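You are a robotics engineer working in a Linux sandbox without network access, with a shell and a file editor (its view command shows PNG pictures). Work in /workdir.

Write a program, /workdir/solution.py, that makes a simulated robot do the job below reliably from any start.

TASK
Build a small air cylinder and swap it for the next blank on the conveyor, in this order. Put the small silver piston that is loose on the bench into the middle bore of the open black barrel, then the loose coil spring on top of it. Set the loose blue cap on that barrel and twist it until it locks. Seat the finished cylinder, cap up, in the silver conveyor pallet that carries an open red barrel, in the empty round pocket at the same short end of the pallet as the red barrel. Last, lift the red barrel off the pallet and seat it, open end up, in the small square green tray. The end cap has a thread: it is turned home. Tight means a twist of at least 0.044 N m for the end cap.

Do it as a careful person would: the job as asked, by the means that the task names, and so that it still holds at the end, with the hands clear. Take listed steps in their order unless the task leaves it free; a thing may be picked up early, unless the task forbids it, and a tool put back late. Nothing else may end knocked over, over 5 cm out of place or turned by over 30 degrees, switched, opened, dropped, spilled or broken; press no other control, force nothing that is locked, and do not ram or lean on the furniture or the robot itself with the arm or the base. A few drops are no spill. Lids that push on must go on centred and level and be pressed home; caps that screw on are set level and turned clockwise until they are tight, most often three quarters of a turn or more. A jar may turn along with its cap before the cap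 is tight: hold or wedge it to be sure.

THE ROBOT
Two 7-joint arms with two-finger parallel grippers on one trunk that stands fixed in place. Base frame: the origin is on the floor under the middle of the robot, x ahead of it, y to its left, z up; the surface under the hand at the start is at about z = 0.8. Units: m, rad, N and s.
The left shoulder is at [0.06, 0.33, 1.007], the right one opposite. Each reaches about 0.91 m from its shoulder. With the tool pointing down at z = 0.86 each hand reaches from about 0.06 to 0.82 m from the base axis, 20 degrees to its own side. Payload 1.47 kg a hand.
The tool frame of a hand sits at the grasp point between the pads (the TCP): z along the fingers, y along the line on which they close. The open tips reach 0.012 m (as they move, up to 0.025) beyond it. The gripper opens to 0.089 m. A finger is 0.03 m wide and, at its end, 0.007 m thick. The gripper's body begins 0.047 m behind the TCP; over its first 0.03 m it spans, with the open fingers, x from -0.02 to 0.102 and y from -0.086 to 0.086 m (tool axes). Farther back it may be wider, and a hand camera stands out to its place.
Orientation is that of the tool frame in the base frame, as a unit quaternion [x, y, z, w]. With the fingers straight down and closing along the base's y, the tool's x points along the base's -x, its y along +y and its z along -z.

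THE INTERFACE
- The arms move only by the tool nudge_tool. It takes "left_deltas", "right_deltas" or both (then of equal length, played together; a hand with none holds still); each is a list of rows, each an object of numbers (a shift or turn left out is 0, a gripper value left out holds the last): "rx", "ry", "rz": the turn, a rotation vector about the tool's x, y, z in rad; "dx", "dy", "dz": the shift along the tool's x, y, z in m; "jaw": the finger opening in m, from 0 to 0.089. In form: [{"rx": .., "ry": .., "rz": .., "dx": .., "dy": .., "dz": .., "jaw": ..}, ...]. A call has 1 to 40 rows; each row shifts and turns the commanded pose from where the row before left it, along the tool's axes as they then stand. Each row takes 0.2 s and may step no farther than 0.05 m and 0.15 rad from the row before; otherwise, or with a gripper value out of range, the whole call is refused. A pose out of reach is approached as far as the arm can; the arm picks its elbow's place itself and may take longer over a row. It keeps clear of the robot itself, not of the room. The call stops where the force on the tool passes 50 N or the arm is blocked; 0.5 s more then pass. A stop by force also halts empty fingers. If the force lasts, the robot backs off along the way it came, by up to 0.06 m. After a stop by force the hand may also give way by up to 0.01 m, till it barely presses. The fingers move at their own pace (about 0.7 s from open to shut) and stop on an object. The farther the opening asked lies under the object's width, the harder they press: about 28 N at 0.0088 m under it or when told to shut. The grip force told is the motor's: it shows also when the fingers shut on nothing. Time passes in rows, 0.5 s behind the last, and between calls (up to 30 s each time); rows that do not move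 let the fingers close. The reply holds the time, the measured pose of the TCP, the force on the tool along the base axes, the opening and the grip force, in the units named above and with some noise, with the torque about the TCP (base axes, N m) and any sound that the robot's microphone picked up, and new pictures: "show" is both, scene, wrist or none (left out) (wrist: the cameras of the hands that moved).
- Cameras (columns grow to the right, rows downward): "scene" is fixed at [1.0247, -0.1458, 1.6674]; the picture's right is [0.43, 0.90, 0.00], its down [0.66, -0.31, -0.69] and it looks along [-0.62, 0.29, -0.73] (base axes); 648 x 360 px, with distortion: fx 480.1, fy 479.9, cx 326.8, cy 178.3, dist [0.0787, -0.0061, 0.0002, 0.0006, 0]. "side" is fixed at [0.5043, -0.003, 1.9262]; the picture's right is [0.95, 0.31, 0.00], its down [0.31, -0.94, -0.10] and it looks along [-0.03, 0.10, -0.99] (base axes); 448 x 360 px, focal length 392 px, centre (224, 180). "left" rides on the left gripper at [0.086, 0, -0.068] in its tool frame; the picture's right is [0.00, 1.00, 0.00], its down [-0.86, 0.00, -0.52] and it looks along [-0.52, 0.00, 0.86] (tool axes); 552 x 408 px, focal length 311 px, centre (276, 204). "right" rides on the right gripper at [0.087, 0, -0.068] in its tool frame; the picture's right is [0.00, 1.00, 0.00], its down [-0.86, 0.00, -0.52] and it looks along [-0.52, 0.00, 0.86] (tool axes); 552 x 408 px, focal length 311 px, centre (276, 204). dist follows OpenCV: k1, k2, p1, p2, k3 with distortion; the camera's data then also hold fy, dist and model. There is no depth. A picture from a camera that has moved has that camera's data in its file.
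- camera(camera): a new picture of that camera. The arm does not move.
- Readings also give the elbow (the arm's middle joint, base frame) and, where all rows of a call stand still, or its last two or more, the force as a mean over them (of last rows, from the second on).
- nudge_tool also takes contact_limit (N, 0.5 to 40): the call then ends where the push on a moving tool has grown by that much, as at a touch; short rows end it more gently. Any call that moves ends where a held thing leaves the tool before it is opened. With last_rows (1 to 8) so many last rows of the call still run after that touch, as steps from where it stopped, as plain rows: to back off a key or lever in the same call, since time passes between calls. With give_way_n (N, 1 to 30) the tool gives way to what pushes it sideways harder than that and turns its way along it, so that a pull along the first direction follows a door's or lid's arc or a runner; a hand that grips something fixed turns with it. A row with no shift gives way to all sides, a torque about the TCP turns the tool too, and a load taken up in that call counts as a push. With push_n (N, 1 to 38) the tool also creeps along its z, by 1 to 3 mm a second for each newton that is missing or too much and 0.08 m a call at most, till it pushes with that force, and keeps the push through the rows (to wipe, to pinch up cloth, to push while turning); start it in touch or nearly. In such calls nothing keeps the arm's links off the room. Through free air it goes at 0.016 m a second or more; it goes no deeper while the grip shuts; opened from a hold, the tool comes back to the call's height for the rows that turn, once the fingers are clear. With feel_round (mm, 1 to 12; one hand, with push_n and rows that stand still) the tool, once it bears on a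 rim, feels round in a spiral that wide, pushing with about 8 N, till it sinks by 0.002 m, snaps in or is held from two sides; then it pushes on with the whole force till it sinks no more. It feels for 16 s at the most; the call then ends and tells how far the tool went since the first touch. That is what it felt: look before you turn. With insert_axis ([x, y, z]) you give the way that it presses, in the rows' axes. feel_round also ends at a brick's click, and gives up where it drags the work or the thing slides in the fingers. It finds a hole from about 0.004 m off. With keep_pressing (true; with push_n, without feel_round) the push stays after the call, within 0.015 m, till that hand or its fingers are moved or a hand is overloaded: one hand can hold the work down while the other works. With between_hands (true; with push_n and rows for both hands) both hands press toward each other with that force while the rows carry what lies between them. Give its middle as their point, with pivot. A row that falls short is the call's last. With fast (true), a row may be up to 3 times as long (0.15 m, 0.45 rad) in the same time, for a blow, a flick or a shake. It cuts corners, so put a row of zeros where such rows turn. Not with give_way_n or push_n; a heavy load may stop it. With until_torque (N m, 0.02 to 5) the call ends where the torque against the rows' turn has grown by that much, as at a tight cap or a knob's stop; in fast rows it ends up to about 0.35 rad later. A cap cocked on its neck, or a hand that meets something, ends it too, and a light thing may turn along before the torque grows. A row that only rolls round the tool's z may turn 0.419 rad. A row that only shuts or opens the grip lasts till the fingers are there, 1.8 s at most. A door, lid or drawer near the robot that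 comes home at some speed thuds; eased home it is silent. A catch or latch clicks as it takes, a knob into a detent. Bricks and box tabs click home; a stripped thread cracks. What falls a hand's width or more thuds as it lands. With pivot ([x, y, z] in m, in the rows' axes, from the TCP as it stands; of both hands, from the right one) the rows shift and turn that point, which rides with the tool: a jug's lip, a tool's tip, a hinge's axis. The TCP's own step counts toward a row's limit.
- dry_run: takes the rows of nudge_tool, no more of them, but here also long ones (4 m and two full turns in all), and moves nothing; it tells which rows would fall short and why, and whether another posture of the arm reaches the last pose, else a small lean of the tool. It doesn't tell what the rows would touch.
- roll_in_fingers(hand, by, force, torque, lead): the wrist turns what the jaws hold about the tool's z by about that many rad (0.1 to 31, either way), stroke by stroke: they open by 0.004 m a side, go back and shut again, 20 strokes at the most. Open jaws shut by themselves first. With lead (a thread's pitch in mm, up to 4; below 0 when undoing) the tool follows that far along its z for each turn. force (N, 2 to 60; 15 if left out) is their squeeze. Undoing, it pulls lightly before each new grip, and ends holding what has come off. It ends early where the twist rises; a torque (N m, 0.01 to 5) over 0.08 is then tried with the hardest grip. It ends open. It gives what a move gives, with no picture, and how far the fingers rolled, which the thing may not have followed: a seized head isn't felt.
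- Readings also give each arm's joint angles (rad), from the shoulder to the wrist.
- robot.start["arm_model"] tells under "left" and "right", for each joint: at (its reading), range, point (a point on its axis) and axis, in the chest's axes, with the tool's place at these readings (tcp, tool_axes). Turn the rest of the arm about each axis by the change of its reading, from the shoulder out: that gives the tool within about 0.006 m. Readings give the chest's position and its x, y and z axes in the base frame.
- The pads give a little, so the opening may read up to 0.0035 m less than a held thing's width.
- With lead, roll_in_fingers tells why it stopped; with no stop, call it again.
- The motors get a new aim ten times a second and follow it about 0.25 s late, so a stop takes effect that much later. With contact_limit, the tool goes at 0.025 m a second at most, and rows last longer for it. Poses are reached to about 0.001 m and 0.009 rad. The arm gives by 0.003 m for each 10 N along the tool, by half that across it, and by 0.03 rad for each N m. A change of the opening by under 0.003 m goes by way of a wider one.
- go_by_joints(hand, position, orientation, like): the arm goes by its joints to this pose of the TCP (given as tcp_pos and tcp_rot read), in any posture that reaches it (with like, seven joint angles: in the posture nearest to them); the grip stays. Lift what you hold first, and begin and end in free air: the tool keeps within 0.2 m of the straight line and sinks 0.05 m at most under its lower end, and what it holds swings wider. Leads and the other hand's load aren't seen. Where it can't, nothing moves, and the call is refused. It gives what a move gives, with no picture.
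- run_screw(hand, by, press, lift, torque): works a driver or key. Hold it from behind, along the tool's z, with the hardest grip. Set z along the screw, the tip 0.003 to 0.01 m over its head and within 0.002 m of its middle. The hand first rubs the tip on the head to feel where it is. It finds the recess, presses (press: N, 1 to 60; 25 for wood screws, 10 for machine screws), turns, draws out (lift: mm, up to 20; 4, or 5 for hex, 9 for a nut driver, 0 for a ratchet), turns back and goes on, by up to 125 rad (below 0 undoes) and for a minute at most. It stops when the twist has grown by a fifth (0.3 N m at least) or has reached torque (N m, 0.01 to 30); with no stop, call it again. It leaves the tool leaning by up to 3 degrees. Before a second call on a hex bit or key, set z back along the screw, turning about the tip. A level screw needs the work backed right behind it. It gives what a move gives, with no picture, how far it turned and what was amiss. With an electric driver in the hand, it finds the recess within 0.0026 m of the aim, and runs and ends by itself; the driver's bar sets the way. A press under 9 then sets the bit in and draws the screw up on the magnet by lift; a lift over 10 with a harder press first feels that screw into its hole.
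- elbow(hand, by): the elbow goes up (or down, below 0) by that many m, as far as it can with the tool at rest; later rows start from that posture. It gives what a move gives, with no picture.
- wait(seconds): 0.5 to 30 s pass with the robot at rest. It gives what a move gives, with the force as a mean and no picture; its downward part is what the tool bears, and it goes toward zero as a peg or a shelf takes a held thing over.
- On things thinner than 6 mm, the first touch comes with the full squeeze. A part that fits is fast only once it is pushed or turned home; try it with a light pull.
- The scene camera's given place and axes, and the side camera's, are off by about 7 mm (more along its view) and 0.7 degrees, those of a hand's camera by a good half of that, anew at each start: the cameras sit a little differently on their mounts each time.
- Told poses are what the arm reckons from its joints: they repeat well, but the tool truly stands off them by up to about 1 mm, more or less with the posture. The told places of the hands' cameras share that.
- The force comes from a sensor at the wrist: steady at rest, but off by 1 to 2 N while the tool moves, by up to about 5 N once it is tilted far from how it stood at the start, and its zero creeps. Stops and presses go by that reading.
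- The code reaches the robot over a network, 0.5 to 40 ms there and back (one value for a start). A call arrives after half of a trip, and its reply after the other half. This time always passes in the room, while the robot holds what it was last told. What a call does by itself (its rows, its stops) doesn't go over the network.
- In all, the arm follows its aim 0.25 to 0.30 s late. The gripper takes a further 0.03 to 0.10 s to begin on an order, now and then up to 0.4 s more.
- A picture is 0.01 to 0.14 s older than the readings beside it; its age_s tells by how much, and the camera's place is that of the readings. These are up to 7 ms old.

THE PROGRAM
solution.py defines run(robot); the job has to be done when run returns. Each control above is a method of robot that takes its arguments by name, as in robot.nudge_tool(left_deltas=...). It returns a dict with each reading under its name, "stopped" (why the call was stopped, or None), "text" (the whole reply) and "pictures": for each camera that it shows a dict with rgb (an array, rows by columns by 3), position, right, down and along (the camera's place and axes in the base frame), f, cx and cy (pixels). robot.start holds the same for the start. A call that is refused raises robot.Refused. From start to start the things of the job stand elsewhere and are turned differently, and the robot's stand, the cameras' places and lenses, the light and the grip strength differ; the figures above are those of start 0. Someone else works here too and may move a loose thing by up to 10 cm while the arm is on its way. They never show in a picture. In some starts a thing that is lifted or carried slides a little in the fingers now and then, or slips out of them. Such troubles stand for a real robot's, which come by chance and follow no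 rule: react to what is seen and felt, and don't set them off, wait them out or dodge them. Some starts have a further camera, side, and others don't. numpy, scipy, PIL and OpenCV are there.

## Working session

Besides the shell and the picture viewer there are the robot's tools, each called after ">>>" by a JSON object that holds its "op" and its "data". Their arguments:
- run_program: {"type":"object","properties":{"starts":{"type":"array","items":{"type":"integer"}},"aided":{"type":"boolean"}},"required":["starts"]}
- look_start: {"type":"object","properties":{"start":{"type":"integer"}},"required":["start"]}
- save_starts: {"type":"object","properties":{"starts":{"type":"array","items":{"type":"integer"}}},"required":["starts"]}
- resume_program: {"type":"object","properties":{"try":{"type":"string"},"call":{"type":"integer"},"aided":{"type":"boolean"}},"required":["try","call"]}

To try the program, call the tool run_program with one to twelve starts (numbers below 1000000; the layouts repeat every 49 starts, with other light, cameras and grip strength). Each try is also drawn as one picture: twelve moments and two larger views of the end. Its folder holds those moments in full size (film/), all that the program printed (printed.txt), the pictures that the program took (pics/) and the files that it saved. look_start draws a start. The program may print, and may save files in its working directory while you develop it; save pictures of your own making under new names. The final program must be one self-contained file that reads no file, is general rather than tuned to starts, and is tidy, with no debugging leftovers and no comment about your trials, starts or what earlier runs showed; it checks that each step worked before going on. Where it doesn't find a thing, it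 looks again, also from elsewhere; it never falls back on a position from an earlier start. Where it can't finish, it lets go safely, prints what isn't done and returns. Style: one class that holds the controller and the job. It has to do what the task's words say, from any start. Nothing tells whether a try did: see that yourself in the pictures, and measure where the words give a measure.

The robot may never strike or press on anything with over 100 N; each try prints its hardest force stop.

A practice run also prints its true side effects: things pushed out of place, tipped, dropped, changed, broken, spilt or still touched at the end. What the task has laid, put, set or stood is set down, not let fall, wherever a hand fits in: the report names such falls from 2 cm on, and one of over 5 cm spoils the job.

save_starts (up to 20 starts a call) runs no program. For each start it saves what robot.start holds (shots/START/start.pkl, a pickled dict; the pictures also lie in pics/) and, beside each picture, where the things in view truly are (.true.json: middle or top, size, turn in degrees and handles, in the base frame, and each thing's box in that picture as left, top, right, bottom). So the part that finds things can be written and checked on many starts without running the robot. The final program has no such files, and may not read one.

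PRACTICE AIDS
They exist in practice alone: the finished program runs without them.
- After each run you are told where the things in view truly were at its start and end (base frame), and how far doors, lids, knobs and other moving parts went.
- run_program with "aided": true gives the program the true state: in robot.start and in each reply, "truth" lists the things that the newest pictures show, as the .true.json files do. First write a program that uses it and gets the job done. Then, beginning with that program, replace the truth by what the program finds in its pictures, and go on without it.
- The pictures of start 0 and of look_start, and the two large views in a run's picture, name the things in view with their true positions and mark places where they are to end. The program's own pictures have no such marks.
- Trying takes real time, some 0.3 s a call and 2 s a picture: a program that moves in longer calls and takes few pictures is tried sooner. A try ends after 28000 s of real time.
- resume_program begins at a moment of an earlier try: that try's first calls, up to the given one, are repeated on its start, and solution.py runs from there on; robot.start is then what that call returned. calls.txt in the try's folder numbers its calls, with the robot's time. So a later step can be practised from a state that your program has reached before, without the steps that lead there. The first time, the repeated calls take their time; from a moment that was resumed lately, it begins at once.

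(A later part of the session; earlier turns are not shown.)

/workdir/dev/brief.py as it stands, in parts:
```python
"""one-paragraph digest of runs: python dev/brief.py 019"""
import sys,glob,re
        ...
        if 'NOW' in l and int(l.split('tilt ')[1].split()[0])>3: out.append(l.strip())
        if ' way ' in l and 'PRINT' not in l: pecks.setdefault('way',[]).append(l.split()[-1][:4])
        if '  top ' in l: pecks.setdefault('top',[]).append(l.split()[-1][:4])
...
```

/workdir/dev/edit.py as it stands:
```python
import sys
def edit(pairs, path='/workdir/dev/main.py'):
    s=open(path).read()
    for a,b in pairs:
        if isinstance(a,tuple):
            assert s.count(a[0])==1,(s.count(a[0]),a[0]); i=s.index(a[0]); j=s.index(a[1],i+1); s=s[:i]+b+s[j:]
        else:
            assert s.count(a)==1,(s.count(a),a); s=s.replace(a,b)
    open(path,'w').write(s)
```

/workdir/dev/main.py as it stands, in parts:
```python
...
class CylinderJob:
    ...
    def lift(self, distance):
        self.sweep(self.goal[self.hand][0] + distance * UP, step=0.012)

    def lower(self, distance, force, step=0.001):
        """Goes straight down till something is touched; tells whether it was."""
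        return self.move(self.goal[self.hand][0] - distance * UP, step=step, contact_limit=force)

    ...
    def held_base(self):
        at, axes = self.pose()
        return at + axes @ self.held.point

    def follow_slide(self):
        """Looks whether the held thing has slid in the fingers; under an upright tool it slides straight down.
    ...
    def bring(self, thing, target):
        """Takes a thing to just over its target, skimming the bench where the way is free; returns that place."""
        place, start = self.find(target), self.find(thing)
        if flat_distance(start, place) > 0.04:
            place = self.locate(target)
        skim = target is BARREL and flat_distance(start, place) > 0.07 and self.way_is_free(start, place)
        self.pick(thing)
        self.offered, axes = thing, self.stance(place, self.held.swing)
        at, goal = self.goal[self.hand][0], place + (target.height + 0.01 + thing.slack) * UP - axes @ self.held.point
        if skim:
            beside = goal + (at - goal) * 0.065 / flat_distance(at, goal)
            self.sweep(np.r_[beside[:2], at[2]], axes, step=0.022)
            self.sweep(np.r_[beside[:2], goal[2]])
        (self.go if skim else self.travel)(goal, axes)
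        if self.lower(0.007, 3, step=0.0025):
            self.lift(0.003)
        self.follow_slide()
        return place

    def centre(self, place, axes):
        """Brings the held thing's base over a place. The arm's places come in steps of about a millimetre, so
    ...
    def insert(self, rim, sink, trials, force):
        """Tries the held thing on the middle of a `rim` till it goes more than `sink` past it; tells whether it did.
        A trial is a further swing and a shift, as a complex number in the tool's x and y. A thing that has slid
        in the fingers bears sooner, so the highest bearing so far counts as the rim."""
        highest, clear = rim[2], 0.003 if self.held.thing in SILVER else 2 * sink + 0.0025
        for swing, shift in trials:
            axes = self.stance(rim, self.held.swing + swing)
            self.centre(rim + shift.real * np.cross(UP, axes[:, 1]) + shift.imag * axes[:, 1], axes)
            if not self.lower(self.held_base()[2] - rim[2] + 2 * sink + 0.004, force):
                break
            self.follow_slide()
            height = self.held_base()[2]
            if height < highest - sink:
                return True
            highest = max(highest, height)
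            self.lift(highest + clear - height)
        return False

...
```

>>> {"op": "run_program", "data": {"starts": [11,21,36], "aided": true}}

```text
start 11: the program ran to its end; ended at 388 s after 252 calls; force stops 0; side effects: none; picture: runs/031_start11/film.png
truly, at the start (base frame, m): small piston middle [0.423, -0.032, 0.811], turned 38.0 degrees; barrel black top [0.343, -0.153, 0.802], turned -163.0 degrees; coil spring middle [0.427, -0.348, 0.808], turned -71.0 degrees; narrow-bore barrel middle [0.343, -0.153, 0.812], turned -126.0 degrees; pallet 07 front left pocket top [0.711, 0.224, 0.965], turned -90.0 degrees; wide-bore barrel middle [0.711, 0.158, 0.977], turned -80.0 degrees; green sample tray top [0.535, -0.093, 0.804], turned -177.0 degrees; end cap middle [0.465, -0.25, 0.804], turned -90.0 degrees; green sample tray middle [0.535, -0.093, 0.805], turned -177.0 degrees
truly, at the end (base frame, m): small piston middle [0.711, 0.224, 0.978], turned 82.0 degrees; barrel black top [0.71, 0.224, 0.967], turned -118.0 degrees; coil spring middle [0.711, 0.224, 0.98], turned 11.0 degrees; narrow-bore barrel middle [0.71, 0.224, 0.977], turned -81.0 degrees; pallet 07 front left pocket top [0.711, 0.224, 0.965], turned -90.0 degrees; wide-bore barrel middle [0.535, -0.094, 0.816], turned -107.0 degrees; green sample tray top [0.535, -0.093, 0.804], turned -177.0 degrees
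truly, parts that move: breaker box door turns from 0 (shut) to 100 (open) degrees: 0 at the start, 0 to 0 on the way, 0 at the end; left data plug front screw turns from 0 (shut) to 720 (open) degrees: 0 at the start, 0 to 0 on the way, 0 at the end; belt start button slides from 0 (shut) to 3 (open) mm: -0 at the start, -0 to -0 on the way, -0 at the end; right data plug front screw turns from 0 (shut) to 720 (open) degrees: 0 at the start, 0 to 0 on the way, 0 at the end; belt direction switch turns from 0 (shut) to 90 (open) degrees: 0 at the start, 0 to 0 on the way, 0 at the end; belt stop button slides from 0 (shut) to 3 (open) mm: -0 at the start, -0 to -0 on the way, -0 at the end; main switch turns from 0 (shut) to 90 (open) degrees: 90 at the start, 90 to 90 on the way, 90 at the end; cap feed button slides from 0 (shut) to 3 (open) mm: -0 at the start, -0 to -0 on the way, -0 at the end
The job is done.

start 21: the program ran to its end; ended at 481 s after 322 calls; force stops 0; side effects: none; picture: runs/031_start21/film.png
truly, at the start (base frame, m): small piston middle [0.449, 0.196, 0.811], turned -45.0 degrees; barrel black top [0.414, 0.272, 0.802], turned -47.0 degrees; coil spring middle [0.271, 0.206, 0.808], turned 27.0 degrees; narrow-bore barrel middle [0.414, 0.272, 0.812], turned -10.0 degrees; pallet 07 front left pocket top [0.344, 0.732, 0.965], turned -45.0 degrees; wide-bore barrel middle [0.391, 0.685, 0.977], turned -35.0 degrees; green sample tray top [0.463, 0.407, 0.804], turned -67.0 degrees; end cap middle [0.408, 0.125, 0.804], turned -45.0 degrees; relay module middle [0.475, 0.299, 0.821], turned -33.0 degrees
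truly, at the end (base frame, m): small piston middle [0.344, 0.733, 0.978], turned 8.0 degrees; barrel black top [0.344, 0.732, 0.967], turned 15.0 degrees; narrow-bore barrel middle [0.344, 0.732, 0.977], turned 52.0 degrees; pallet 07 front left pocket top [0.344, 0.732, 0.965], turned -45.0 degrees; wide-bore barrel middle [0.463, 0.407, 0.816], turned -70.0 degrees; green sample tray top [0.463, 0.407, 0.804], turned -67.0 degrees; end cap middle [0.344, 0.732, 0.99], turned 65.0 degrees; workpiece pallet middle [0.406, 0.748, 0.951], turned -45.0 degrees; left data plug front screw middle [0.515, 0.531, 0.864], turned to 0.0 degrees (shut 0.0, open 720.0); left data plug middle [0.532, 0.548, 0.856], turned -45.0 degrees
truly, parts that move: left data plug front screw turns from 0 (shut) to 720 (open) degrees: 0 at the start, 0 to 0 on the way, 0 at the end; circuit breaker turns from 0 (shut) to 50 (open) degrees: 50 at the start, 50 to 50 on the way, 50 at the end; breaker box door turns from 0 (shut) to 100 (open) degrees: 0 at the start, 0 to 0 on the way, 0 at the end; belt start button slides from 0 (shut) to 3 (open) mm: -0 at the start, -0 to -0 on the way, -0 at the end; right data plug front screw turns from 0 (shut) to 720 (open) degrees: 0 at the start, 0 to 0 on the way, 0 at the end; main switch turns from 0 (shut) to 90 (open) degrees: 90 at the start, 90 to 90 on the way, 90 at the end; right data plug back screw turns from 0 (shut) to 720 (open) degrees: 0 at the start, 0 to 0 on the way, 0 at the end; left data plug back screw turns from 0 (shut) to 720 (open) degrees: 0 at the start, 0 to 0 on the way, 0 at the end
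Trouble: that is the spring, not the piston.
The job is done.

start 36: the program ran to its end; ended at 499 s after 327 calls; force stops 0; side effects: none; picture: runs/031_start36/film.png
truly, at the start (base frame, m): small piston middle [0.265, -0.319, 0.811], turned 73.0 degrees; barrel black top [0.371, -0.145, 0.802], turned -14.0 degrees; coil spring middle [0.281, -0.409, 0.808], turned -33.0 degrees; narrow-bore barrel middle [0.371, -0.145, 0.812], turned 23.0 degrees; pallet 07 front left pocket top [0.711, 0.224, 0.965], turned -90.0 degrees; wide-bore barrel middle [0.711, 0.158, 0.977], turned -80.0 degrees; green sample tray top [0.592, -0.183, 0.804], turned 153.0 degrees
truly, at the end (base frame, m): small piston middle [0.711, 0.224, 0.978], turned 132.0 degrees; barrel black top [0.711, 0.224, 0.967], turned 25.0 degrees; narrow-bore barrel middle [0.711, 0.224, 0.977], turned 62.0 degrees; pallet 07 front left pocket top [0.711, 0.224, 0.965], turned -90.0 degrees; wide-bore barrel middle [0.592, -0.183, 0.816], turned -141.0 degrees; green sample tray top [0.592, -0.183, 0.804], turned 153.0 degrees
truly, parts that move: breaker box door turns from 0 (shut) to 100 (open) degrees: 0 at the start, 0 to 0 on the way, 0 at the end; belt start button slides from 0 (shut) to 3 (open) mm: -0 at the start, -0 to -0 on the way, -0 at the end; right data plug front screw turns from 0 (shut) to 720 (open) degrees: 0 at the start, 0 to 0 on the way, 0 at the end; belt stop button slides from 0 (shut) to 3 (open) mm: -0 at the start, -0 to -0 on the way, -0 at the end; main switch turns from 0 (shut) to 90 (open) degrees: 90 at the start, 90 to 90 on the way, 90 at the end; cap feed button slides from 0 (shut) to 3 (open) mm: -0 at the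 start, -0 to -0 on the way, -0 at the end; spring feed button slides from 0 (shut) to 3 (open) mm: -0 at the start, -0 to -0 on the way, -0 at the end; pallet stop switch turns from 0 (shut) to 90 (open) degrees: 0 at the start, 0 to 0 on the way, 0 at the end
Trouble: the red barrel did not go into the tray.
The job is done.
```

```bash
cd /workdir; for s in 11 21 36; do echo == $s; awk '/STEP/{n++} n>=5' runs/031_start$s/say.txt | grep -v " look \|centred\|NOW" | cut -c1-170; done
```

```text
== 11
 237.0 STEP call 159 right
 237.0    overview of [0.7308 0.1653 0.9561] 60
 246.6    found red barrel [0.7122 0.1632 0.9619] off [1.2 5.2] tilt 0
 260.7 mount [-3.9 -1.5 -0.1  3.8 -1.3  0.2] [ 0.3473 -0.1496  0.8   ] 0.9528
 273.4    top 0.529
 274.2    located red barrel [0.7101 0.1583 0.965 ] [('red barrel', 0.89), ('red barrel', 0.89)] off [-0.9  0.3] tilt 0
 278.2    located pocket [0.7101 0.2245 0.965 ] [('pocket', 0.87)] off [-0.9  0.5] tilt None
 283.9    located cylinder [ 0.3472 -0.1493  0.8   ] [('cylinder', 1.0)] off [-0.8  0.7] tilt 0
 292.1 PICKED cylinder call 197 left [0.3444, -0.1455, 0.8575] F [-0.1, -0.3, -0.4] jaw 0.04 22.3 
 301.7    SLIDE [0. 0. 0.] true-believed [ 1.3 -0.8 -0.4] tilt 1
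 309.1    PECK cylinder True z 165.9 drift [-0.1 -1.1] F [0.5, 0.0, 0.7] call 205
 309.1    SLIDE [0. 0. 0.] true-believed [ 1.1  0.6 -0.4] tilt 2
 321.7    top 1.8515
 322.4    located cylinder [0.7095 0.2242 0.9649] [('cylinder', 0.99), ('cylinder', 1.0)] off [-0.5  0.2] tilt 0
 322.4 STEP call 215 left
 322.4    overview of [ 0.5394 -0.09    0.8   ] 60
 330.5    found tray [ 0.5349 -0.0932  0.8   ] off [-0.1 -0.2] tilt 0
 336.8    located tray [ 0.5339 -0.0922  0.8   ] [('tray', 1.0)] off [-1.1  0.8] tilt 0
 347.4    top 1.2756
 348.1    located red barrel [0.7099 0.1582 0.9651] [('red barrel', 0.98), ('red barrel', 0.98)] off [-1.1  0.2] tilt 0
 348.1    roomiest -30 [0.16, 0.12, 0.22]
 357.4 PICKED red barrel call 234 left [0.7074, 0.1609, 1.0219] F [0.1, -0.1, -1.0] jaw 0.0395 22.0 
 363.4    SLIDE [0. 0. 0.] true-believed [ 0.8 -0.4 -0.1] tilt 0
 370.4    PECK red barrel True z 4.2 drift [ 0.6 -1.5] F [-0.1, -0.8, 0.7] call 241
 370.4    SLIDE [0. 0. 0.] true-believed [ 0.5 -0.4  0.3] tilt 0
 380.9    top -1.0398
 381.7    located red barrel [ 0.534  -0.0938  0.8039] [('red barrel', 0.87), ('red barrel', 0.88)] off [-1.   0.2] tilt 0
 381.7 STEP call 249 left
 388.4 PRINT The job is done.
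== 21
 311.1 STEP call 213 left
 311.1    overview of [0.35  0.    0.945] 60
 317.4    overview of [0.55  0.    0.945] 60
 319.7    overview of [0.35  0.25  0.945] 60
 322.3    overview of [0.55  0.25  0.945] 60
 324.6    overview of [ 0.35  -0.3    0.945] 60
 333.6    overview of [ 0.55  -0.3    0.945] 60
 335.8    overview of [0.35  0.5   0.945] 60
 343.6    overview of [0.3912 0.6938 0.9584] 150
 347.7    found red barrel [0.39   0.6849 0.964 ] off [-1.  -0.1] tilt 0
 357.3    top -0.0984
 358.1    located red barrel [0.3904 0.6844 0.9653] [('red barrel', 0.8), ('red barrel', 0.77)] off [-0.6 -0.6] tilt 0
 362.1    located pocket [0.3438 0.732  0.9653] [('pocket', 0.86)] off [-0.2  0. ] tilt None
 366.9    located cylinder [0.4197 0.2674 0.8   ] [('cylinder', 1.0)] off [-0.3 -0.6] tilt 0
 375.2 PICKED cylinder call 252 left [0.4201, 0.2675, 0.8544] F [-0.2, 0.1, -0.6] jaw 0.04 27.1 
 381.9    SLIDE [0. 0. 0.] true-believed [-0.7  0.4 -0.5] tilt 0
 389.0    PECK cylinder True z 171.9 drift [0.3 1.1] F [-0.3, 0.2, 0.6] call 260
 389.0    SLIDE [0. 0. 0.] true-believed [-1.   0.9 -0.4] tilt 1
 400.1    PECK cylinder True z 172.3 drift [-0.5 -0.1] F [0.0, 0.1, 0.1] call 269
 400.1    SLIDE [0. 0. 0.] true-believed [-0.5  1.  -0.8] tilt 1
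 409.0    PECK cylinder True z 165.5 drift [-0.1  1. ] F [0.0, 0.5, 0.5] call 275
 409.0    SLIDE [0. 0. 0.] true-believed [-0.4  1.   0. ] tilt 1
 419.9    top 1.9129
 420.6    located cylinder [0.3433 0.7319 0.9656] [('cylinder', 1.0), ('cylinder', 1.0)] off [-0.7 -0.1] tilt 0
 420.6 STEP call 285 left
 420.6    overview of [0.4629 0.4065 0.8   ] 150
 424.9    found tray [0.4617 0.4067 0.8   ] off [-1.3 -0.3] tilt 0
 429.5    located tray [0.4624 0.4062 0.8   ] [('tray', 0.94)] off [-0.6 -0.8] tilt 0
 439.5    top 0.1769
 440.3    located red barrel [0.3906 0.6844 0.9654] [('red barrel', 0.79), ('red barrel', 0.82)] off [-0.4 -0.6] tilt 0
 440.3    roomiest 30 [0.51, 0.28, 0.26, 0.3, 0.47, 0.59]
 449.4 PICKED red barrel call 303 left [0.3907, 0.6845, 1.0173] F [-0.2, 0.6, -0.4] jaw 0.04 27.8 
 457.1    SLIDE [0. 0. 0.] true-believed [-0.1  0.1 -0.6] tilt 0
 463.7    PECK red barrel True z 4.9 drift [ 0.4 -0.1] F [0.1, 0.5, 0.5] call 310
 463.7    SLIDE [0. 0. 0.] true-believed [ 0.2  0.9 -0.4] tilt 1
 474.7    top -1.1414
 475.5    located red barrel [0.462  0.4057 0.8044] [('red barrel', 0.89), ('red barrel', 0.89)] off [-1.  -1.3] tilt 0
 475.5 STEP call 319 left
 481.4 PRINT The job is done.
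== 36
 288.1 STEP call 192 right
 288.1    overview of [0.7329 0.1795 0.9526] 60
 299.3    found red barrel [0.7145 0.1581 0.9624] off [3.5 0.1] tilt 0
 312.9 mount [1.1 1.7 1.3 5.7 0.6 6.7] [ 0.3741 -0.1398  0.8   ] 0.9694
 326.9    top 1.2332
 327.6    located red barrel [0.7109 0.1586 0.9644] [('red barrel', 0.93), ('red barrel', 0.95)] off [-0.1  0.6] tilt 0
 331.5    located pocket [0.711  0.225  0.9644] [('pocket', 0.84)] off [-0.  1.] tilt None
 337.1    located cylinder [ 0.3739 -0.1391  0.8   ] [('cylinder', 1.0)] off [0.9 0.9] tilt 0
 345.2 PICKED cylinder call 232 left [0.3722, -0.1366, 0.8584] F [-0.4, -1.1, -0.6] jaw 0.04 21.4 
 353.2    SLIDE [0. 0. 0.] true-believed [-0.3 -0.7 -0.5] tilt 2
 362.7    PECK cylinder True z 165.4 drift [0.3 0. ] F [-0.5, -1.2, 0.3] call 242
 362.7    SLIDE [0. 0. 0.] true-believed [-0.3 -1.   0.1] tilt 1
 373.4    top 2.0496
 374.1    located cylinder [0.7106 0.2248 0.9642] [('cylinder', 1.0), ('cylinder', 1.0)] off [-0.4  0.8] tilt 0
 374.1 STEP call 252 left
 374.1    overview of [ 0.5992 -0.1757  0.8   ] 60
 383.7    found tray [ 0.5929 -0.184   0.8   ] off [ 0.9 -1. ] tilt 0
 393.5    located tray [ 0.5922 -0.1819  0.8   ] [('tray', 1.0)] off [0.2 1.1] tilt 0
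 403.6    top 1.8882
 404.3    located red barrel [0.7109 0.1586 0.9644] [('red barrel', 0.88), ('red barrel', 0.88)] off [-0.1  0.6] tilt 0
 404.3    roomiest -30 [0.26, 0.21, 0.34]
 413.5 PICKED red barrel call 273 left [0.7083, 0.1609, 1.0209] F [-0.4, -0.9, -0.2] jaw 0.0397 22.3 
 420.7    SLIDE [-0.4  1.4 -5.4] true-believed [ 0.1 -1.1  1.6] tilt 1
 432.2    PECK red barrel False z 2.9 drift [-0.6 -0.3] F [-0.7, -0.3, 2.7] call 286
 432.2 PRINT Trouble: the red barrel did not go into the tray.
 438.2 set down call 291 left [0.3737, -0.1368, 0.8569] F [0.2, -1.1, -0.2] jaw 0.0397 22.0 
 442.5    PECK red barrel True z -0.8 drift [-218.    43.1] F [0.3, -0.9, 0.0] call 292
 458.1    located tray [ 0.5918 -0.1834  0.8   ] [('tray', 1.0)] off [-0.2 -0.4] tilt 0
 460.3    located red barrel [ 0.3736 -0.1396  0.8   ] [('red barrel', 0.9)] off [-0.4  0.4] tilt 0
 468.6 PICKED red barrel call 307 right [0.3738, -0.1394, 0.8519] F [-0.1, -0.3, -0.7] jaw 0.04 22.0 
 473.2    SLIDE [0. 0. 0.] true-believed [ 0.3 -0.2 -0.3] tilt 0
 480.0    PECK red barrel True z 3.9 drift [ 0.  -0.3] F [0.0, -0.1, 0.4] call 314
 480.0    SLIDE [0. 0. 0.] true-believed [ 0.2  0.6 -0.4] tilt 0
 491.5    top -0.6213
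 492.2    located red barrel [ 0.5918 -0.1837  0.8036] [('red barrel', 0.9), ('red barrel', 0.88)] off [-0.2 -0.7] tilt 0
 492.2 STEP call 324 right
 498.6 PRINT The job is done.
```

```bash
cd /workdir/dev; cat > /tmp/e.py <<'E'
from edit import edit
edit([
('''        if self.lower(0.007, 3, step=0.0025):
            self.lift(0.003)
        self.follow_slide()
''','''        self.follow_slide()
        if self.lower(self.held_base()[2] - place[2] - target.height - 0.003, 3, step=0.0025):
            self.lift(0.003)
'''),
('rim[2] + 2 * sink + 0.004, force)','rim[2] + 2 * sink + 0.008, force)'),
],'main.py')
E
PYTHONPATH=. python /tmp/e.py; cat main.py dbg.py > ../solution.py; cp main.py main_v6.py
python - <<'E'
import re
s=open('brief.py').read()
s=s.replace("        if ' way ' in l","        if 'SLIDE' in l and '[0. 0. 0.]' not in l: out.append(l.strip())\n        if ' way ' in l")
open('brief.py','w').write(s)
E
```

```text
(no output)
```

>>> {"op": "run_program", "data": {"starts": [19,20,22,23,24,25,27,28,29,30], "aided": true}}

```text
start 19: the program ran to its end; ended at 424 s after 281 calls; force stops 0; side effects: none; picture: runs/032_start19/film.png
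truly, at the start (base frame, m): small piston middle [0.322, -0.082, 0.811], turned 83.0 degrees; barrel black top [0.415, -0.123, 0.802], turned -82.0 degrees; coil spring middle [0.342, -0.246, 0.808], turned 110.0 degrees; narrow-bore barrel middle [0.415, -0.123, 0.812], turned -45.0 degrees; pallet 07 front left pocket top [0.711, 0.224, 0.965], turned -90.0 degrees; wide-bore barrel middle [0.711, 0.158, 0.977], turned -80.0 degrees; green sample tray top [0.581, -0.012, 0.804], turned -170.0 degrees
truly, at the end (base frame, m): small piston middle [0.711, 0.224, 0.978], turned 95.0 degrees; barrel black top [0.71, 0.224, 0.967], turned -50.0 degrees; narrow-bore barrel middle [0.71, 0.224, 0.977], turned -13.0 degrees; pallet 07 front left pocket top [0.711, 0.224, 0.965], turned -90.0 degrees; wide-bore barrel middle [0.58, -0.012, 0.816], turned -99.0 degrees; green sample tray top [0.581, -0.012, 0.804], turned -170.0 degrees
truly, parts that move: belt start button slides from 0 (shut) to 3 (open) mm: -0 at the start, -0 to -0 on the way, -0 at the end; main switch turns from 0 (shut) to 90 (open) degrees: 90 at the start, 90 to 90 on the way, 90 at the end; belt stop button slides from 0 (shut) to 3 (open) mm: -0 at the start, -0 to -0 on the way, -0 at the end; left data plug front screw turns from 0 (shut) to 720 (open) degrees: 0 at the start, 0 to 0 on the way, 0 at the end; breaker box door turns from 0 (shut) to 100 (open) degrees: 0 at the start, 0 to 0 on the way, 0 at the end; right data plug front screw turns from 0 (shut) to 720 (open) degrees: 0 at the start, 0 to 0 on the way, 0 at the end; left data plug back screw turns from 0 (shut) to 720 (open) degrees: 0 at the start, 0 to 0 on the way, 0 at the end; left clamp knob turns from 0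 (shut) to 180 (open) degrees: 0 at the start, 0 to 0 on the way, 0 at the end
The job is done.

start 20: the program ran to its end; ended at 677 s after 445 calls; force stops 0; side effects: none; picture: runs/032_start20/film.png
truly, at the start (base frame, m): small piston middle [0.46, -0.353, 0.811], turned -39.0 degrees; barrel black top [0.465, -0.181, 0.802], turned 26.0 degrees; coil spring middle [0.415, -0.414, 0.808], turned -149.0 degrees; narrow-bore barrel middle [0.465, -0.181, 0.812], turned 63.0 degrees; pallet 07 front left pocket top [0.711, 0.224, 0.965], turned -90.0 degrees; wide-bore barrel middle [0.711, 0.158, 0.977], turned -80.0 degrees; green sample tray top [0.556, -0.032, 0.804], turned -131.0 degrees; green sample tray middle [0.556, -0.032, 0.805], turned -131.0 degrees
truly, at the end (base frame, m): small piston middle [0.711, 0.224, 0.978], turned 29.0 degrees; barrel black top [0.711, 0.225, 0.967], turned 65.0 degrees; coil spring middle [0.711, 0.225, 0.98], turned -76.0 degrees; narrow-bore barrel middle [0.711, 0.225, 0.977], turned 102.0 degrees; pallet 07 front left pocket top [0.711, 0.224, 0.965], turned -90.0 degrees; wide-bore barrel middle [0.557, -0.031, 0.816], turned -101.0 degrees; green sample tray top [0.556, -0.032, 0.804], turned -131.0 degrees; belt stop button middle [0.555, -0.543, 0.854], slid to -0.0 (shut 0.0, open 0.003); cap feed button middle [0.555, -0.591, 0.854], slid to -0.0 (shut 0.0, open 0.003); belt start button middle [0.555, -0.495, 0.854], slid to -0.0 (shut 0.0, open 0.003); spring feed button middle [0.555, -0.639, 0.854], slid to -0.0 (shut 0.0, open 0.003)
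truly, parts that move: left data plug front screw turns from 0 (shut) to 720 (open) degrees: 0 at the start, 0 to 0 on the way, 0 at the end; right data plug front screw turns from 0 (shut) to 720 (open) degrees: 0 at the start, 0 to 0 on the way, 0 at the end; belt start button slides from 0 (shut) to 3 (open) mm: -0 at the start, -0 to -0 on the way, -0 at the end; circuit breaker turns from 0 (shut) to 50 (open) degrees: 50 at the start, 50 to 50 on the way, 50 at the end; belt stop button slides from 0 (shut) to 3 (open) mm: -0 at the start, -0 to -0 on the way, -0 at the end; main switch turns from 0 (shut) to 90 (open) degrees: 90 at the start, 90 to 90 on the way, 90 at the end; cap feed button slides from 0 (shut) to 3 (open) mm: -0 at the start, -0 to -0 on the way, -0 at the end; right data plug back screw turns from 0 (shut) to 720 (open) degrees: 0 at the start, 0 to 0 on the way, 0 at the end
Trouble: the spring is not where it was seen.
Trouble: the cap slipped out of the fingers.
Trouble: the cylinder did not go into the pocket.
The job is done.

start 22: the program ran to its end; ended at 495 s after 331 calls; force stops 0; side effects: none; picture: runs/032_start22/film.png
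truly, at the start (base frame, m): small piston middle [0.283, 0.029, 0.811], turned 119.0 degrees; barrel black top [0.394, -0.088, 0.802], turned 85.0 degrees; coil spring middle [0.373, -0.301, 0.808], turned 35.0 degrees; narrow-bore barrel middle [0.394, -0.088, 0.812], turned 122.0 degrees; pallet 07 front left pocket top [0.711, 0.274, 0.965], turned -90.0 degrees; wide-bore barrel middle [0.711, 0.208, 0.977], turned -80.0 degrees; green sample tray top [0.515, -0.088, 0.804], turned 78.0 degrees; end cap middle [0.461, -0.2, 0.804], turned -90.0 degrees
truly, at the end (base frame, m): small piston middle [0.712, 0.275, 0.978], turned 143.0 degrees; barrel black top [0.711, 0.275, 0.967], turned 125.0 degrees; narrow-bore barrel middle [0.711, 0.275, 0.977], turned 162.0 degrees; pallet 07 front left pocket top [0.711, 0.274, 0.965], turned -90.0 degrees; wide-bore barrel middle [0.514, -0.087, 0.816], turned -112.0 degrees; green sample tray top [0.515, -0.088, 0.804], turned 79.0 degrees
truly, parts that move: breaker box door turns from 0 (shut) to 100 (open) degrees: 0 at the start, 0 to 0 on the way, 0 at the end; circuit breaker turns from 0 (shut) to 50 (open) degrees: 50 at the start, 50 to 50 on the way, 50 at the end; left data plug front screw turns from 0 (shut) to 720 (open) degrees: 0 at the start, 0 to 0 on the way, 0 at the end; main switch turns from 0 (shut) to 90 (open) degrees: 90 at the start, 90 to 90 on the way, 90 at the end; belt start button slides from 0 (shut) to 3 (open) mm: -0 at the start, -0 to -0 on the way, -0 at the end; belt direction switch turns from 0 (shut) to 90 (open) degrees: 0 at the start, 0 to 0 on the way, 0 at the end; belt stop button slides from 0 (shut) to 3 (open) mm: -0 at the start, -0 to -0 on the way,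 -0 at the end; cap feed button slides from 0 (shut) to 3 (open) mm: -0 at the start, -0 to -0 on the way, -0 at the end
The job is done.

start 23: the program ran to its end; ended at 499 s after 316 calls; force stops 0; side effects: none; picture: runs/032_start23/film.png
truly, at the start (base frame, m): small piston middle [0.388, -0.245, 0.811], turned 144.0 degrees; barrel black top [0.272, 0.023, 0.802], turned 55.0 degrees; coil spring middle [0.343, -0.056, 0.808], turned 100.0 degrees; narrow-bore barrel middle [0.272, 0.023, 0.812], turned 92.0 degrees; pallet 07 front left pocket top [0.711, 0.274, 0.965], turned -90.0 degrees; wide-bore barrel middle [0.711, 0.208, 0.977], turned -80.0 degrees; green sample tray top [0.528, -0.121, 0.804], turned 2.0 degrees; end cap middle [0.43, -0.11, 0.804], turned -90.0 degrees
truly, at the end (base frame, m): small piston middle [0.711, 0.274, 0.978], turned -127.0 degrees; barrel black top [0.711, 0.275, 0.967], turned 97.0 degrees; narrow-bore barrel middle [0.711, 0.275, 0.977], turned 134.0 degrees; pallet 07 front left pocket top [0.711, 0.274, 0.965], turned -90.0 degrees; wide-bore barrel middle [0.528, -0.12, 0.816], turned -113.0 degrees; green sample tray top [0.528, -0.121, 0.804], turned 2.0 degrees; belt stop button middle [0.555, -0.493, 0.854], slid to -0.0 (shut 0.0, open 0.003); belt start button middle [0.555, -0.445, 0.854], slid to -0.0 (shut 0.0, open 0.003)
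truly, parts that move: circuit breaker turns from 0 (shut) to 50 (open) degrees: 50 at the start, 50 to 50 on the way, 50 at the end; breaker box door turns from 0 (shut) to 100 (open) degrees: 0 at the start, 0 to 0 on the way, 0 at the end; left data plug front screw turns from 0 (shut) to 720 (open) degrees: 0 at the start, 0 to 0 on the way, 0 at the end; belt start button slides from 0 (shut) to 3 (open) mm: -0 at the start, -0 to -0 on the way, -0 at the end; right data plug front screw turns from 0 (shut) to 720 (open) degrees: 0 at the start, 0 to 0 on the way, 0 at the end; main switch turns from 0 (shut) to 90 (open) degrees: 90 at the start, 90 to 90 on the way, 90 at the end; belt stop button slides from 0 (shut) to 3 (open) mm: -0 at the start, -0 to -0 on the way, -0 at the end; cap feed button slides from 0 (shut) to 3 (open) mm: -0 at the start, -0 to -0 on the way, -0 at the end
Trouble: that is the spring, not the piston.
The job is done.

start 24: the program ran to its end; ended at 523 s after 351 calls; force stops 0; side effects: none; picture: runs/032_start24/film.png
truly, at the start (base frame, m): small piston middle [0.402, -0.303, 0.811], turned 92.0 degrees; barrel black top [0.376, -0.069, 0.802], turned -136.0 degrees; coil spring middle [0.42, -0.14, 0.808], turned 95.0 degrees; narrow-bore barrel middle [0.376, -0.069, 0.812], turned -99.0 degrees; pallet 07 front left pocket top [0.711, 0.274, 0.965], turned -90.0 degrees; wide-bore barrel middle [0.711, 0.208, 0.977], turned -80.0 degrees; green sample tray top [0.579, -0.148, 0.804], turned -61.0 degrees; end cap middle [0.324, -0.2, 0.804], turned -90.0 degrees; relay module middle [0.494, -0.125, 0.821], turned -78.0 degrees
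truly, at the end (base frame, m): small piston middle [0.711, 0.273, 0.978], turned 180.0 degrees; barrel black top [0.711, 0.273, 0.967], turned -95.0 degrees; narrow-bore barrel middle [0.711, 0.273, 0.977], turned -58.0 degrees; pallet 07 front left pocket top [0.711, 0.274, 0.965], turned -90.0 degrees; wide-bore barrel middle [0.578, -0.148, 0.816], turned -113.0 degrees; green sample tray top [0.579, -0.148, 0.804], turned -61.0 degrees
truly, parts that move: breaker box door turns from 0 (shut) to 100 (open) degrees: 0 at the start, 0 to 0 on the way, 0 at the end; left data plug back screw turns from 0 (shut) to 720 (open) degrees: 0 at the start, 0 to 0 on the way, 0 at the end; left data plug front screw turns from 0 (shut) to 720 (open) degrees: 0 at the start, 0 to 0 on the way, 0 at the end; right data plug front screw turns from 0 (shut) to 720 (open) degrees: 0 at the start, 0 to 0 on the way, 0 at the end; main switch turns from 0 (shut) to 90 (open) degrees: 90 at the start, 90 to 90 on the way, 90 at the end; belt start button slides from 0 (shut) to 3 (open) mm: -0 at the start, -0 to -0 on the way, -0 at the end; belt stop button slides from 0 (shut) to 3 (open) mm: -0 at the start, -0 to -0 on the way, -0 at the end; cap feed button slides from 0 (shut) to 3 (open) mm: -0 at the start, -0 to -0 on the way, -0 at the end
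Trouble: that is the spring, not the piston.
Trouble: the piston is not where it was seen.
The job is done.

start 25: the program ran to its end; ended at 431 s after 283 calls; force stops 0; side effects: none; picture: runs/032_start25/film.png
truly, at the start (base frame, m): small piston middle [0.506, 0.024, 0.811], turned 1.0 degrees; barrel black top [0.308, 0.293, 0.802], turned 45.0 degrees; coil spring middle [0.31, 0.127, 0.808], turned 33.0 degrees; narrow-bore barrel middle [0.308, 0.293, 0.812], turned 82.0 degrees; pallet 07 front left pocket top [0.344, 0.732, 0.965], turned -45.0 degrees; wide-bore barrel middle [0.391, 0.685, 0.977], turned -35.0 degrees; green sample tray top [0.424, 0.426, 0.804], turned 135.0 degrees; end cap middle [0.431, 0.148, 0.804], turned -45.0 degrees
truly, at the end (base frame, m): barrel black top [0.343, 0.733, 0.967], turned 104.0 degrees; narrow-bore barrel middle [0.343, 0.733, 0.977], turned 141.0 degrees; pallet 07 front left pocket top [0.344, 0.732, 0.965], turned -45.0 degrees; wide-bore barrel middle [0.424, 0.425, 0.816], turned -67.0 degrees; green sample tray top [0.424, 0.426, 0.804], turned 135.0 degrees; end cap middle [0.343, 0.733, 0.99], turned 11.0 degrees; workpiece pallet middle [0.407, 0.748, 0.951], turned -45.0 degrees; left data plug middle [0.532, 0.548, 0.856], turned -45.0 degrees; green sample tray middle [0.424, 0.426, 0.805], turned 135.0 degrees
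truly, parts that move: circuit breaker turns from 0 (shut) to 50 (open) degrees: 50 at the start, 50 to 50 on the way, 50 at the end; breaker box door turns from 0 (shut) to 100 (open) degrees: 0 at the start, 0 to 0 on the way, 0 at the end; left data plug front screw turns from 0 (shut) to 720 (open) degrees: 0 at the start, 0 to 0 on the way, 0 at the end; right data plug front screw turns from 0 (shut) to 720 (open) degrees: 0 at the start, 0 to 0 on the way, 0 at the end; belt start button slides from 0 (shut) to 3 (open) mm: -0 at the start, -0 to -0 on the way, -0 at the end; belt stop button slides from 0 (shut) to 3 (open) mm: -0 at the start, -0 to -0 on the way, -0 at the end; main switch turns from 0 (shut) to 90 (open) degrees: 90 at the start, 90 to 90 on the way, 90 at the end; cap feed button slides from 0 (shut) to 3 (open) mm: -0 at the start, -0 to -0 on the way, -0 at the end
Trouble: that is the spring, not the piston.
The job is done.

start 27: the program ran to its end; ended at 391 s after 251 calls; force stops 0; side effects: none; picture: runs/032_start27/film.png
truly, at the start (base frame, m): small piston middle [0.369, -0.198, 0.811], turned 44.0 degrees; barrel black top [0.36, -0.065, 0.802], turned -144.0 degrees; coil spring middle [0.44, -0.206, 0.808], turned 159.0 degrees; narrow-bore barrel middle [0.36, -0.065, 0.812], turned -107.0 degrees; pallet 07 front left pocket top [0.711, 0.274, 0.965], turned -90.0 degrees; wide-bore barrel middle [0.711, 0.208, 0.977], turned -80.0 degrees; green sample tray top [0.553, -0.201, 0.804], turned -115.0 degrees; relay module middle [0.483, -0.125, 0.821], turned -78.0 degrees
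truly, at the end (base frame, m): small piston middle [0.711, 0.274, 0.978], turned 100.0 degrees; barrel black top [0.711, 0.274, 0.967], turned -107.0 degrees; narrow-bore barrel middle [0.711, 0.274, 0.977], turned -70.0 degrees; pallet 07 front left pocket top [0.711, 0.274, 0.965], turned -90.0 degrees; wide-bore barrel middle [0.552, -0.201, 0.816], turned -116.0 degrees; green sample tray top [0.553, -0.201, 0.804], turned -115.0 degrees; belt stop button middle [0.555, -0.493, 0.854], slid to -0.0 (shut 0.0, open 0.003); belt start button middle [0.555, -0.445, 0.854], slid to -0.0 (shut 0.0, open 0.003)
truly, parts that move: breaker box door turns from 0 (shut) to 100 (open) degrees: 0 at the start, 0 to 0 on the way, 0 at the end; left data plug front screw turns from 0 (shut) to 720 (open) degrees: 0 at the start, 0 to 0 on the way, 0 at the end; belt start button slides from 0 (shut) to 3 (open) mm: -0 at the start, -0 to -0 on the way, -0 at the end; right data plug front screw turns from 0 (shut) to 720 (open) degrees: 0 at the start, 0 to 0 on the way, 0 at the end; main switch turns from 0 (shut) to 90 (open) degrees: 90 at the start, 90 to 90 on the way, 90 at the end; belt stop button slides from 0 (shut) to 3 (open) mm: -0 at the start, -0 to -0 on the way, -0 at the end; belt direction switch turns from 0 (shut) to 90 (open) degrees: 0 at the start, 0 to 0 on the way, 0 at the end; cap feed button slides from 0 (shut) to 3 (open) mm: -0 at the start, -0 to -0 on the way, -0 at the end
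The job is done.

start 28: the program ran to its end; ended at 668 s after 440 calls; force stops 0; side effects: none; picture: runs/032_start28/film.png
truly, at the start (base frame, m): small piston middle [0.489, -0.084, 0.811], turned -135.0 degrees; barrel black top [0.41, -0.084, 0.802], turned 50.0 degrees; coil spring middle [0.491, -0.274, 0.808], turned -40.0 degrees; narrow-bore barrel middle [0.41, -0.084, 0.812], turned 87.0 degrees; pallet 07 front left pocket top [0.711, 0.224, 0.965], turned -90.0 degrees; wide-bore barrel middle [0.711, 0.158, 0.977], turned -80.0 degrees; green sample tray top [0.574, -0.029, 0.804], turned -100.0 degrees; end cap middle [0.378, -0.25, 0.804], turned -90.0 degrees; relay module middle [0.548, -0.175, 0.821], turned -78.0 degrees
truly, at the end (base frame, m): barrel black top [0.71, 0.224, 0.967], turned 85.0 degrees; narrow-bore barrel middle [0.71, 0.224, 0.977], turned 122.0 degrees; pallet 07 front left pocket top [0.711, 0.224, 0.965], turned -90.0 degrees; wide-bore barrel middle [0.573, -0.031, 0.816], turned -100.0 degrees; green sample tray top [0.574, -0.029, 0.804], turned -100.0 degrees; belt start button middle [0.555, -0.495, 0.854], slid to -0.0 (shut 0.0, open 0.003)
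truly, parts that move: left data plug front screw turns from 0 (shut) to 720 (open) degrees: 0 at the start, 0 to 0 on the way, 0 at the end; breaker box door turns from 0 (shut) to 100 (open) degrees: 0 at the start, 0 to 0 on the way, 0 at the end; belt start button slides from 0 (shut) to 3 (open) mm: -0 at the start, -0 to -0 on the way, -0 at the end; right data plug front screw turns from 0 (shut) to 720 (open) degrees: 0 at the start, 0 to 0 on the way, 0 at the end; main switch turns from 0 (shut) to 90 (open) degrees: 90 at the start, 90 to 90 on the way, 90 at the end; belt direction switch turns from 0 (shut) to 90 (open) degrees: 0 at the start, 0 to 0 on the way, 0 at the end; belt stop button slides from 0 (shut) to 3 (open) mm: -0 at the start, -0 to -0 on the way, -0 at the end; left data plug back screw turns from 0 (shut) to 720 (open) degrees: 0 at the start, 0 to 0 on the way, 0 at the end
Trouble: the cap did not find the notches.
Trouble: the cap did not find the notches.
The job is done.

start 29: the program ran to its end; ended at 452 s after 300 calls; force stops 0; side effects: none; picture: runs/032_start29/film.png
truly, at the start (base frame, m): small piston middle [0.461, -0.291, 0.811], turned -14.0 degrees; barrel black top [0.302, -0.032, 0.802], turned 59.0 degrees; coil spring middle [0.263, -0.127, 0.808], turned 0.0 degrees; narrow-bore barrel middle [0.302, -0.032, 0.812], turned 96.0 degrees; pallet 07 front left pocket top [0.711, 0.274, 0.965], turned -90.0 degrees; wide-bore barrel middle [0.711, 0.208, 0.977], turned -80.0 degrees; green sample tray top [0.514, 0.049, 0.804], turned -83.0 degrees
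truly, at the end (base frame, m): barrel black top [0.711, 0.274, 0.967], turned 106.0 degrees; narrow-bore barrel middle [0.711, 0.274, 0.977], turned 143.0 degrees; pallet 07 front left pocket top [0.711, 0.274, 0.965], turned -90.0 degrees; wide-bore barrel middle [0.515, 0.049, 0.816], turned -101.0 degrees; green sample tray top [0.514, 0.049, 0.804], turned -83.0 degrees
truly, parts that move: cap feed button slides from 0 (shut) to 3 (open) mm: -0 at the start, -0 to -0 on the way, -0 at the end; spring feed button slides from 0 (shut) to 3 (open) mm: -0 at the start, -0 to -0 on the way, -0 at the end; belt stop button slides from 0 (shut) to 3 (open) mm: -0 at the start, -0 to -0 on the way, -0 at the end; belt start button slides from 0 (shut) to 3 (open) mm: -0 at the start, -0 to -0 on the way, -0 at the end; breaker box door turns from 0 (shut) to 100 (open) degrees: 0 at the start, 0 to 0 on the way, 0 at the end; circuit breaker turns from 0 (shut) to 50 (open) degrees: 50 at the start, 50 to 50 on the way, 50 at the end; left data plug front screw turns from 0 (shut) to 720 (open) degrees: 0 at the start, 0 to 0 on the way, 0 at the end; main switch turns from 0 (shut) to 90 (open) degrees: 90 at the start, 90 to 90 on the way, 90 at the end
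Trouble: that is the spring, not the piston.
The job is done.

start 30: the program ran to its end; ended at 465 s after 308 calls; force stops 0; side effects: none; picture: runs/032_start30/film.png
truly, at the start (base frame, m): small piston middle [0.35, -0.373, 0.811], turned -131.0 degrees; barrel black top [0.423, -0.066, 0.802], turned -103.0 degrees; coil spring middle [0.433, -0.188, 0.808], turned -32.0 degrees; narrow-bore barrel middle [0.423, -0.066, 0.812], turned -66.0 degrees; pallet 07 front left pocket top [0.711, 0.274, 0.965], turned -90.0 degrees; wide-bore barrel middle [0.711, 0.208, 0.977], turned -80.0 degrees; green sample tray top [0.51, -0.053, 0.804], turned -87.0 degrees
truly, at the end (base frame, m): small piston middle [0.711, 0.273, 0.978], turned -35.0 degrees; barrel black top [0.71, 0.274, 0.967], turned -63.0 degrees; coil spring middle [0.711, 0.273, 0.98], turned 16.0 degrees; narrow-bore barrel middle [0.71, 0.274, 0.977], turned -26.0 degrees; pallet 07 front left pocket top [0.711, 0.274, 0.965], turned -90.0 degrees; wide-bore barrel middle [0.51, -0.053, 0.816], turned -110.0 degrees; green sample tray top [0.51, -0.053, 0.804], turned -87.0 degrees; belt start button middle [0.555, -0.445, 0.854], slid to -0.0 (shut 0.0, open 0.003)
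truly, parts that move: breaker box door turns from 0 (shut) to 100 (open) degrees: 0 at the start, 0 to 0 on the way, 0 at the end; belt start button slides from 0 (shut) to 3 (open) mm: -0 at the start, -0 to -0 on the way, -0 at the end; right data plug front screw turns from 0 (shut) to 720 (open) degrees: 0 at the start, 0 to 0 on the way, 0 at the end; main switch turns from 0 (shut) to 90 (open) degrees: 90 at the start, 90 to 90 on the way, 90 at the end; left data plug front screw turns from 0 (shut) to 720 (open) degrees: 0 at the start, 0 to 0 on the way, 0 at the end; belt stop button slides from 0 (shut) to 3 (open) mm: -0 at the start, -0 to -0 on the way, -0 at the end; right data plug back screw turns from 0 (shut) to 720 (open) degrees: 0 at the start, 0 to 0 on the way, 0 at the end; spring feed button slides from 0 (shut) to 3 (open) mm: -0 at the start, -0 to -0 on the way, -0 at the end
Trouble: that is the spring, not the piston.
The job is done.
```

```bash
cd /workdir; python dev/brief.py 032 10
```

```text
032_start19 52 pics mount:0.92,0.99 way:0.14,0.35,0.08 piston:18.5 top:0.11,0.21,4.23,0.93,1.03,1.72,3.33,1.98,-0.6 bore:1.26,0.88 spring:19.4 cap:24.6,25.2,22.2 twist:47.8,1.69 cylinder:166.1 red:4.8 LOW ['piston 0.32']
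032_start20 82 pics mount:0.89,0.93 way:0.29,0.59,0.46,0.04 piston:18.1 top:0.21,0.41,4.13,1.03,0.83,0.02,1.24,0.45,-0.6 bore:1.28,0.97 spring:22.6,22.6,22.9,22.7,18.2 cap:24.7 twist:46.6,1.38 cylinder:172.3,171.8,172.0,172.2,172.2,171.9,172.0,171.8,172.0,171.9,172.1,172.1,171.9,172.1,172.0,172.4,172.1,4.6,166.8 red:4.5 LOW []
      130.9 PRINT Trouble: the spring is not where it was seen.
      308.6 STOP call 209 right [0.4645, -0.1808, 0.8598] F [0.5, 0.2, -0.3] jaw 0.0289 0.0 stopped in row 5 (right hand): the held thing left the tool; the commanded pose is now the measured one
      308.6 PRINT Trouble: the cap slipped out of the fingers.
      311.8       NOW end cap [0.463, -0.181, 0.828] tilt 4 was [0.464, -0.181, 0.829]
      553.9 PRINT Trouble: the cylinder did not go into the pocket.
032_start22 52 pics mount:0.92,0.96 way:0.37,0.38,0.14 piston:23.0,23.0,23.3,23.2,22.9,23.0,23.1,23.1,22.9,23.1,23.0,23.0,23.1,23.1,22.9,23.0,18.4 top:0.01,0.01,0.53,0.73,1.31,3.19,1.75,-0.6 bore:1.28,0.86 spring:19.5 cap:25.0 twist:47.3,2.12 cylinder:165.2 red:4.5 LOW []
      298.2       NOW end cap [0.395, -0.087, 0.828] tilt 5 was [0.461, -0.2, 0.804]
032_start23 60 pics mount:0.89,0.94 way:0.47,0.97,0.44,0.51 piston:19.1 top:0.31,0.31,4.33,1.23,1.03,0.37,1.64,0.07,-1.0 bore:1.31,0.83 spring:19.5 cap:25.0,22.4 twist:47.7,3.08 cylinder:172.0,164.8 red:4.2 LOW []
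032_start24 67 pics mount:0.92,0.94 way:0.07,0.52,0.53,0.07,0.04 piston:22.9,18.2 top:0.01,0.21,4.23,0.93,0.83,0.50,1.37,0.68,-0.2 bore:1.33,0.82 spring:19.1 cap:24.5,25.4,25.4,25.4,25.3,22.1 twist:48.0,1.28 cylinder:165.2 red:4.4 LOW ['piston 0.29']
      88.7 PRINT Trouble: the piston is not where it was seen.
032_start25 53 pics mount:0.97 way:1.0,0.61,1.0,0.07 piston:17.8 top:-0.1,-0.0,3.83,0.63,0.83,0.79,1.28,0.63,-0.1 bore:1.28,1.01 spring:22.7,19.0 cap:24.6,21.7 twist:48.2,1.44 cylinder:165.1 red:3.8 LOW ['relief 0.045']
032_start27 52 pics mount:0.92,0.96 way:0.24,0.07,0.05 piston:17.6 top:-0.1,-0.1,0.53,0.53,0.10,1.63,0.61,-1.7 bore:1.28,1.13 spring:19.2 cap:22.2 twist:66.4,1.91 cylinder:164.9 red:4.0 LOW []
032_start28 54 pics mount:0.90,0.94 way:0.07,0.22,0.06 piston:22.9,22.9,18.4 top:0.41,0.41,4.43,4.63,4.43,1.23,1.13,0.82,1.53,0.72,0.13 bore:1.30,0.78 spring:19.5 cap:24.5,25.4,25.6,25.6,25.5,25.8,25.4,25.5,25.4,25.5,25.4,25.5,25.5,25.4,25.4,25.5,25.5,25.4,25.4,25.3,25.4,25.5,25.7,22.1 twist:47.2,3.26 cylinder:165.2 red:3.9 LOW []
      332.6 PRINT Trouble: the cap did not find the notches.
      334.7       NOW end cap [0.409, -0.082, 0.829] tilt 6 was [0.411, -0.083, 0.829]
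      453.7 PRINT Trouble: the cap did not find the notches.
032_start29 58 pics mount:0.97,0.94 way:1.0,0.40,0.53,0.08 piston:18.1 top:-0.0,-0.3,3.93,0.63,0.63,0.65,1.44,1.12,0.13 bore:1.25,1.02 spring:22.9,18.9 cap:24.6,21.9 twist:46.9,0.90 cylinder:164.9 red:3.7 LOW []
032_start30 60 pics mount:0.90,0.96 way:0.31,0.73,0.29,0.07 piston:17.5 top:0.01,0.21,4.03,0.83,0.53,-0.1,1.52,0.29,-1.9 bore:1.31,0.80 spring:18.5 cap:24.8,25.1,21.9 twist:47.0,2.65 cylinder:170.9,165.6 red:4.3 LOW []
      373.0    SLIDE [ -3.1   0.3 -10.2] true-believed [0.9 0.4 0.5] tilt 5
```

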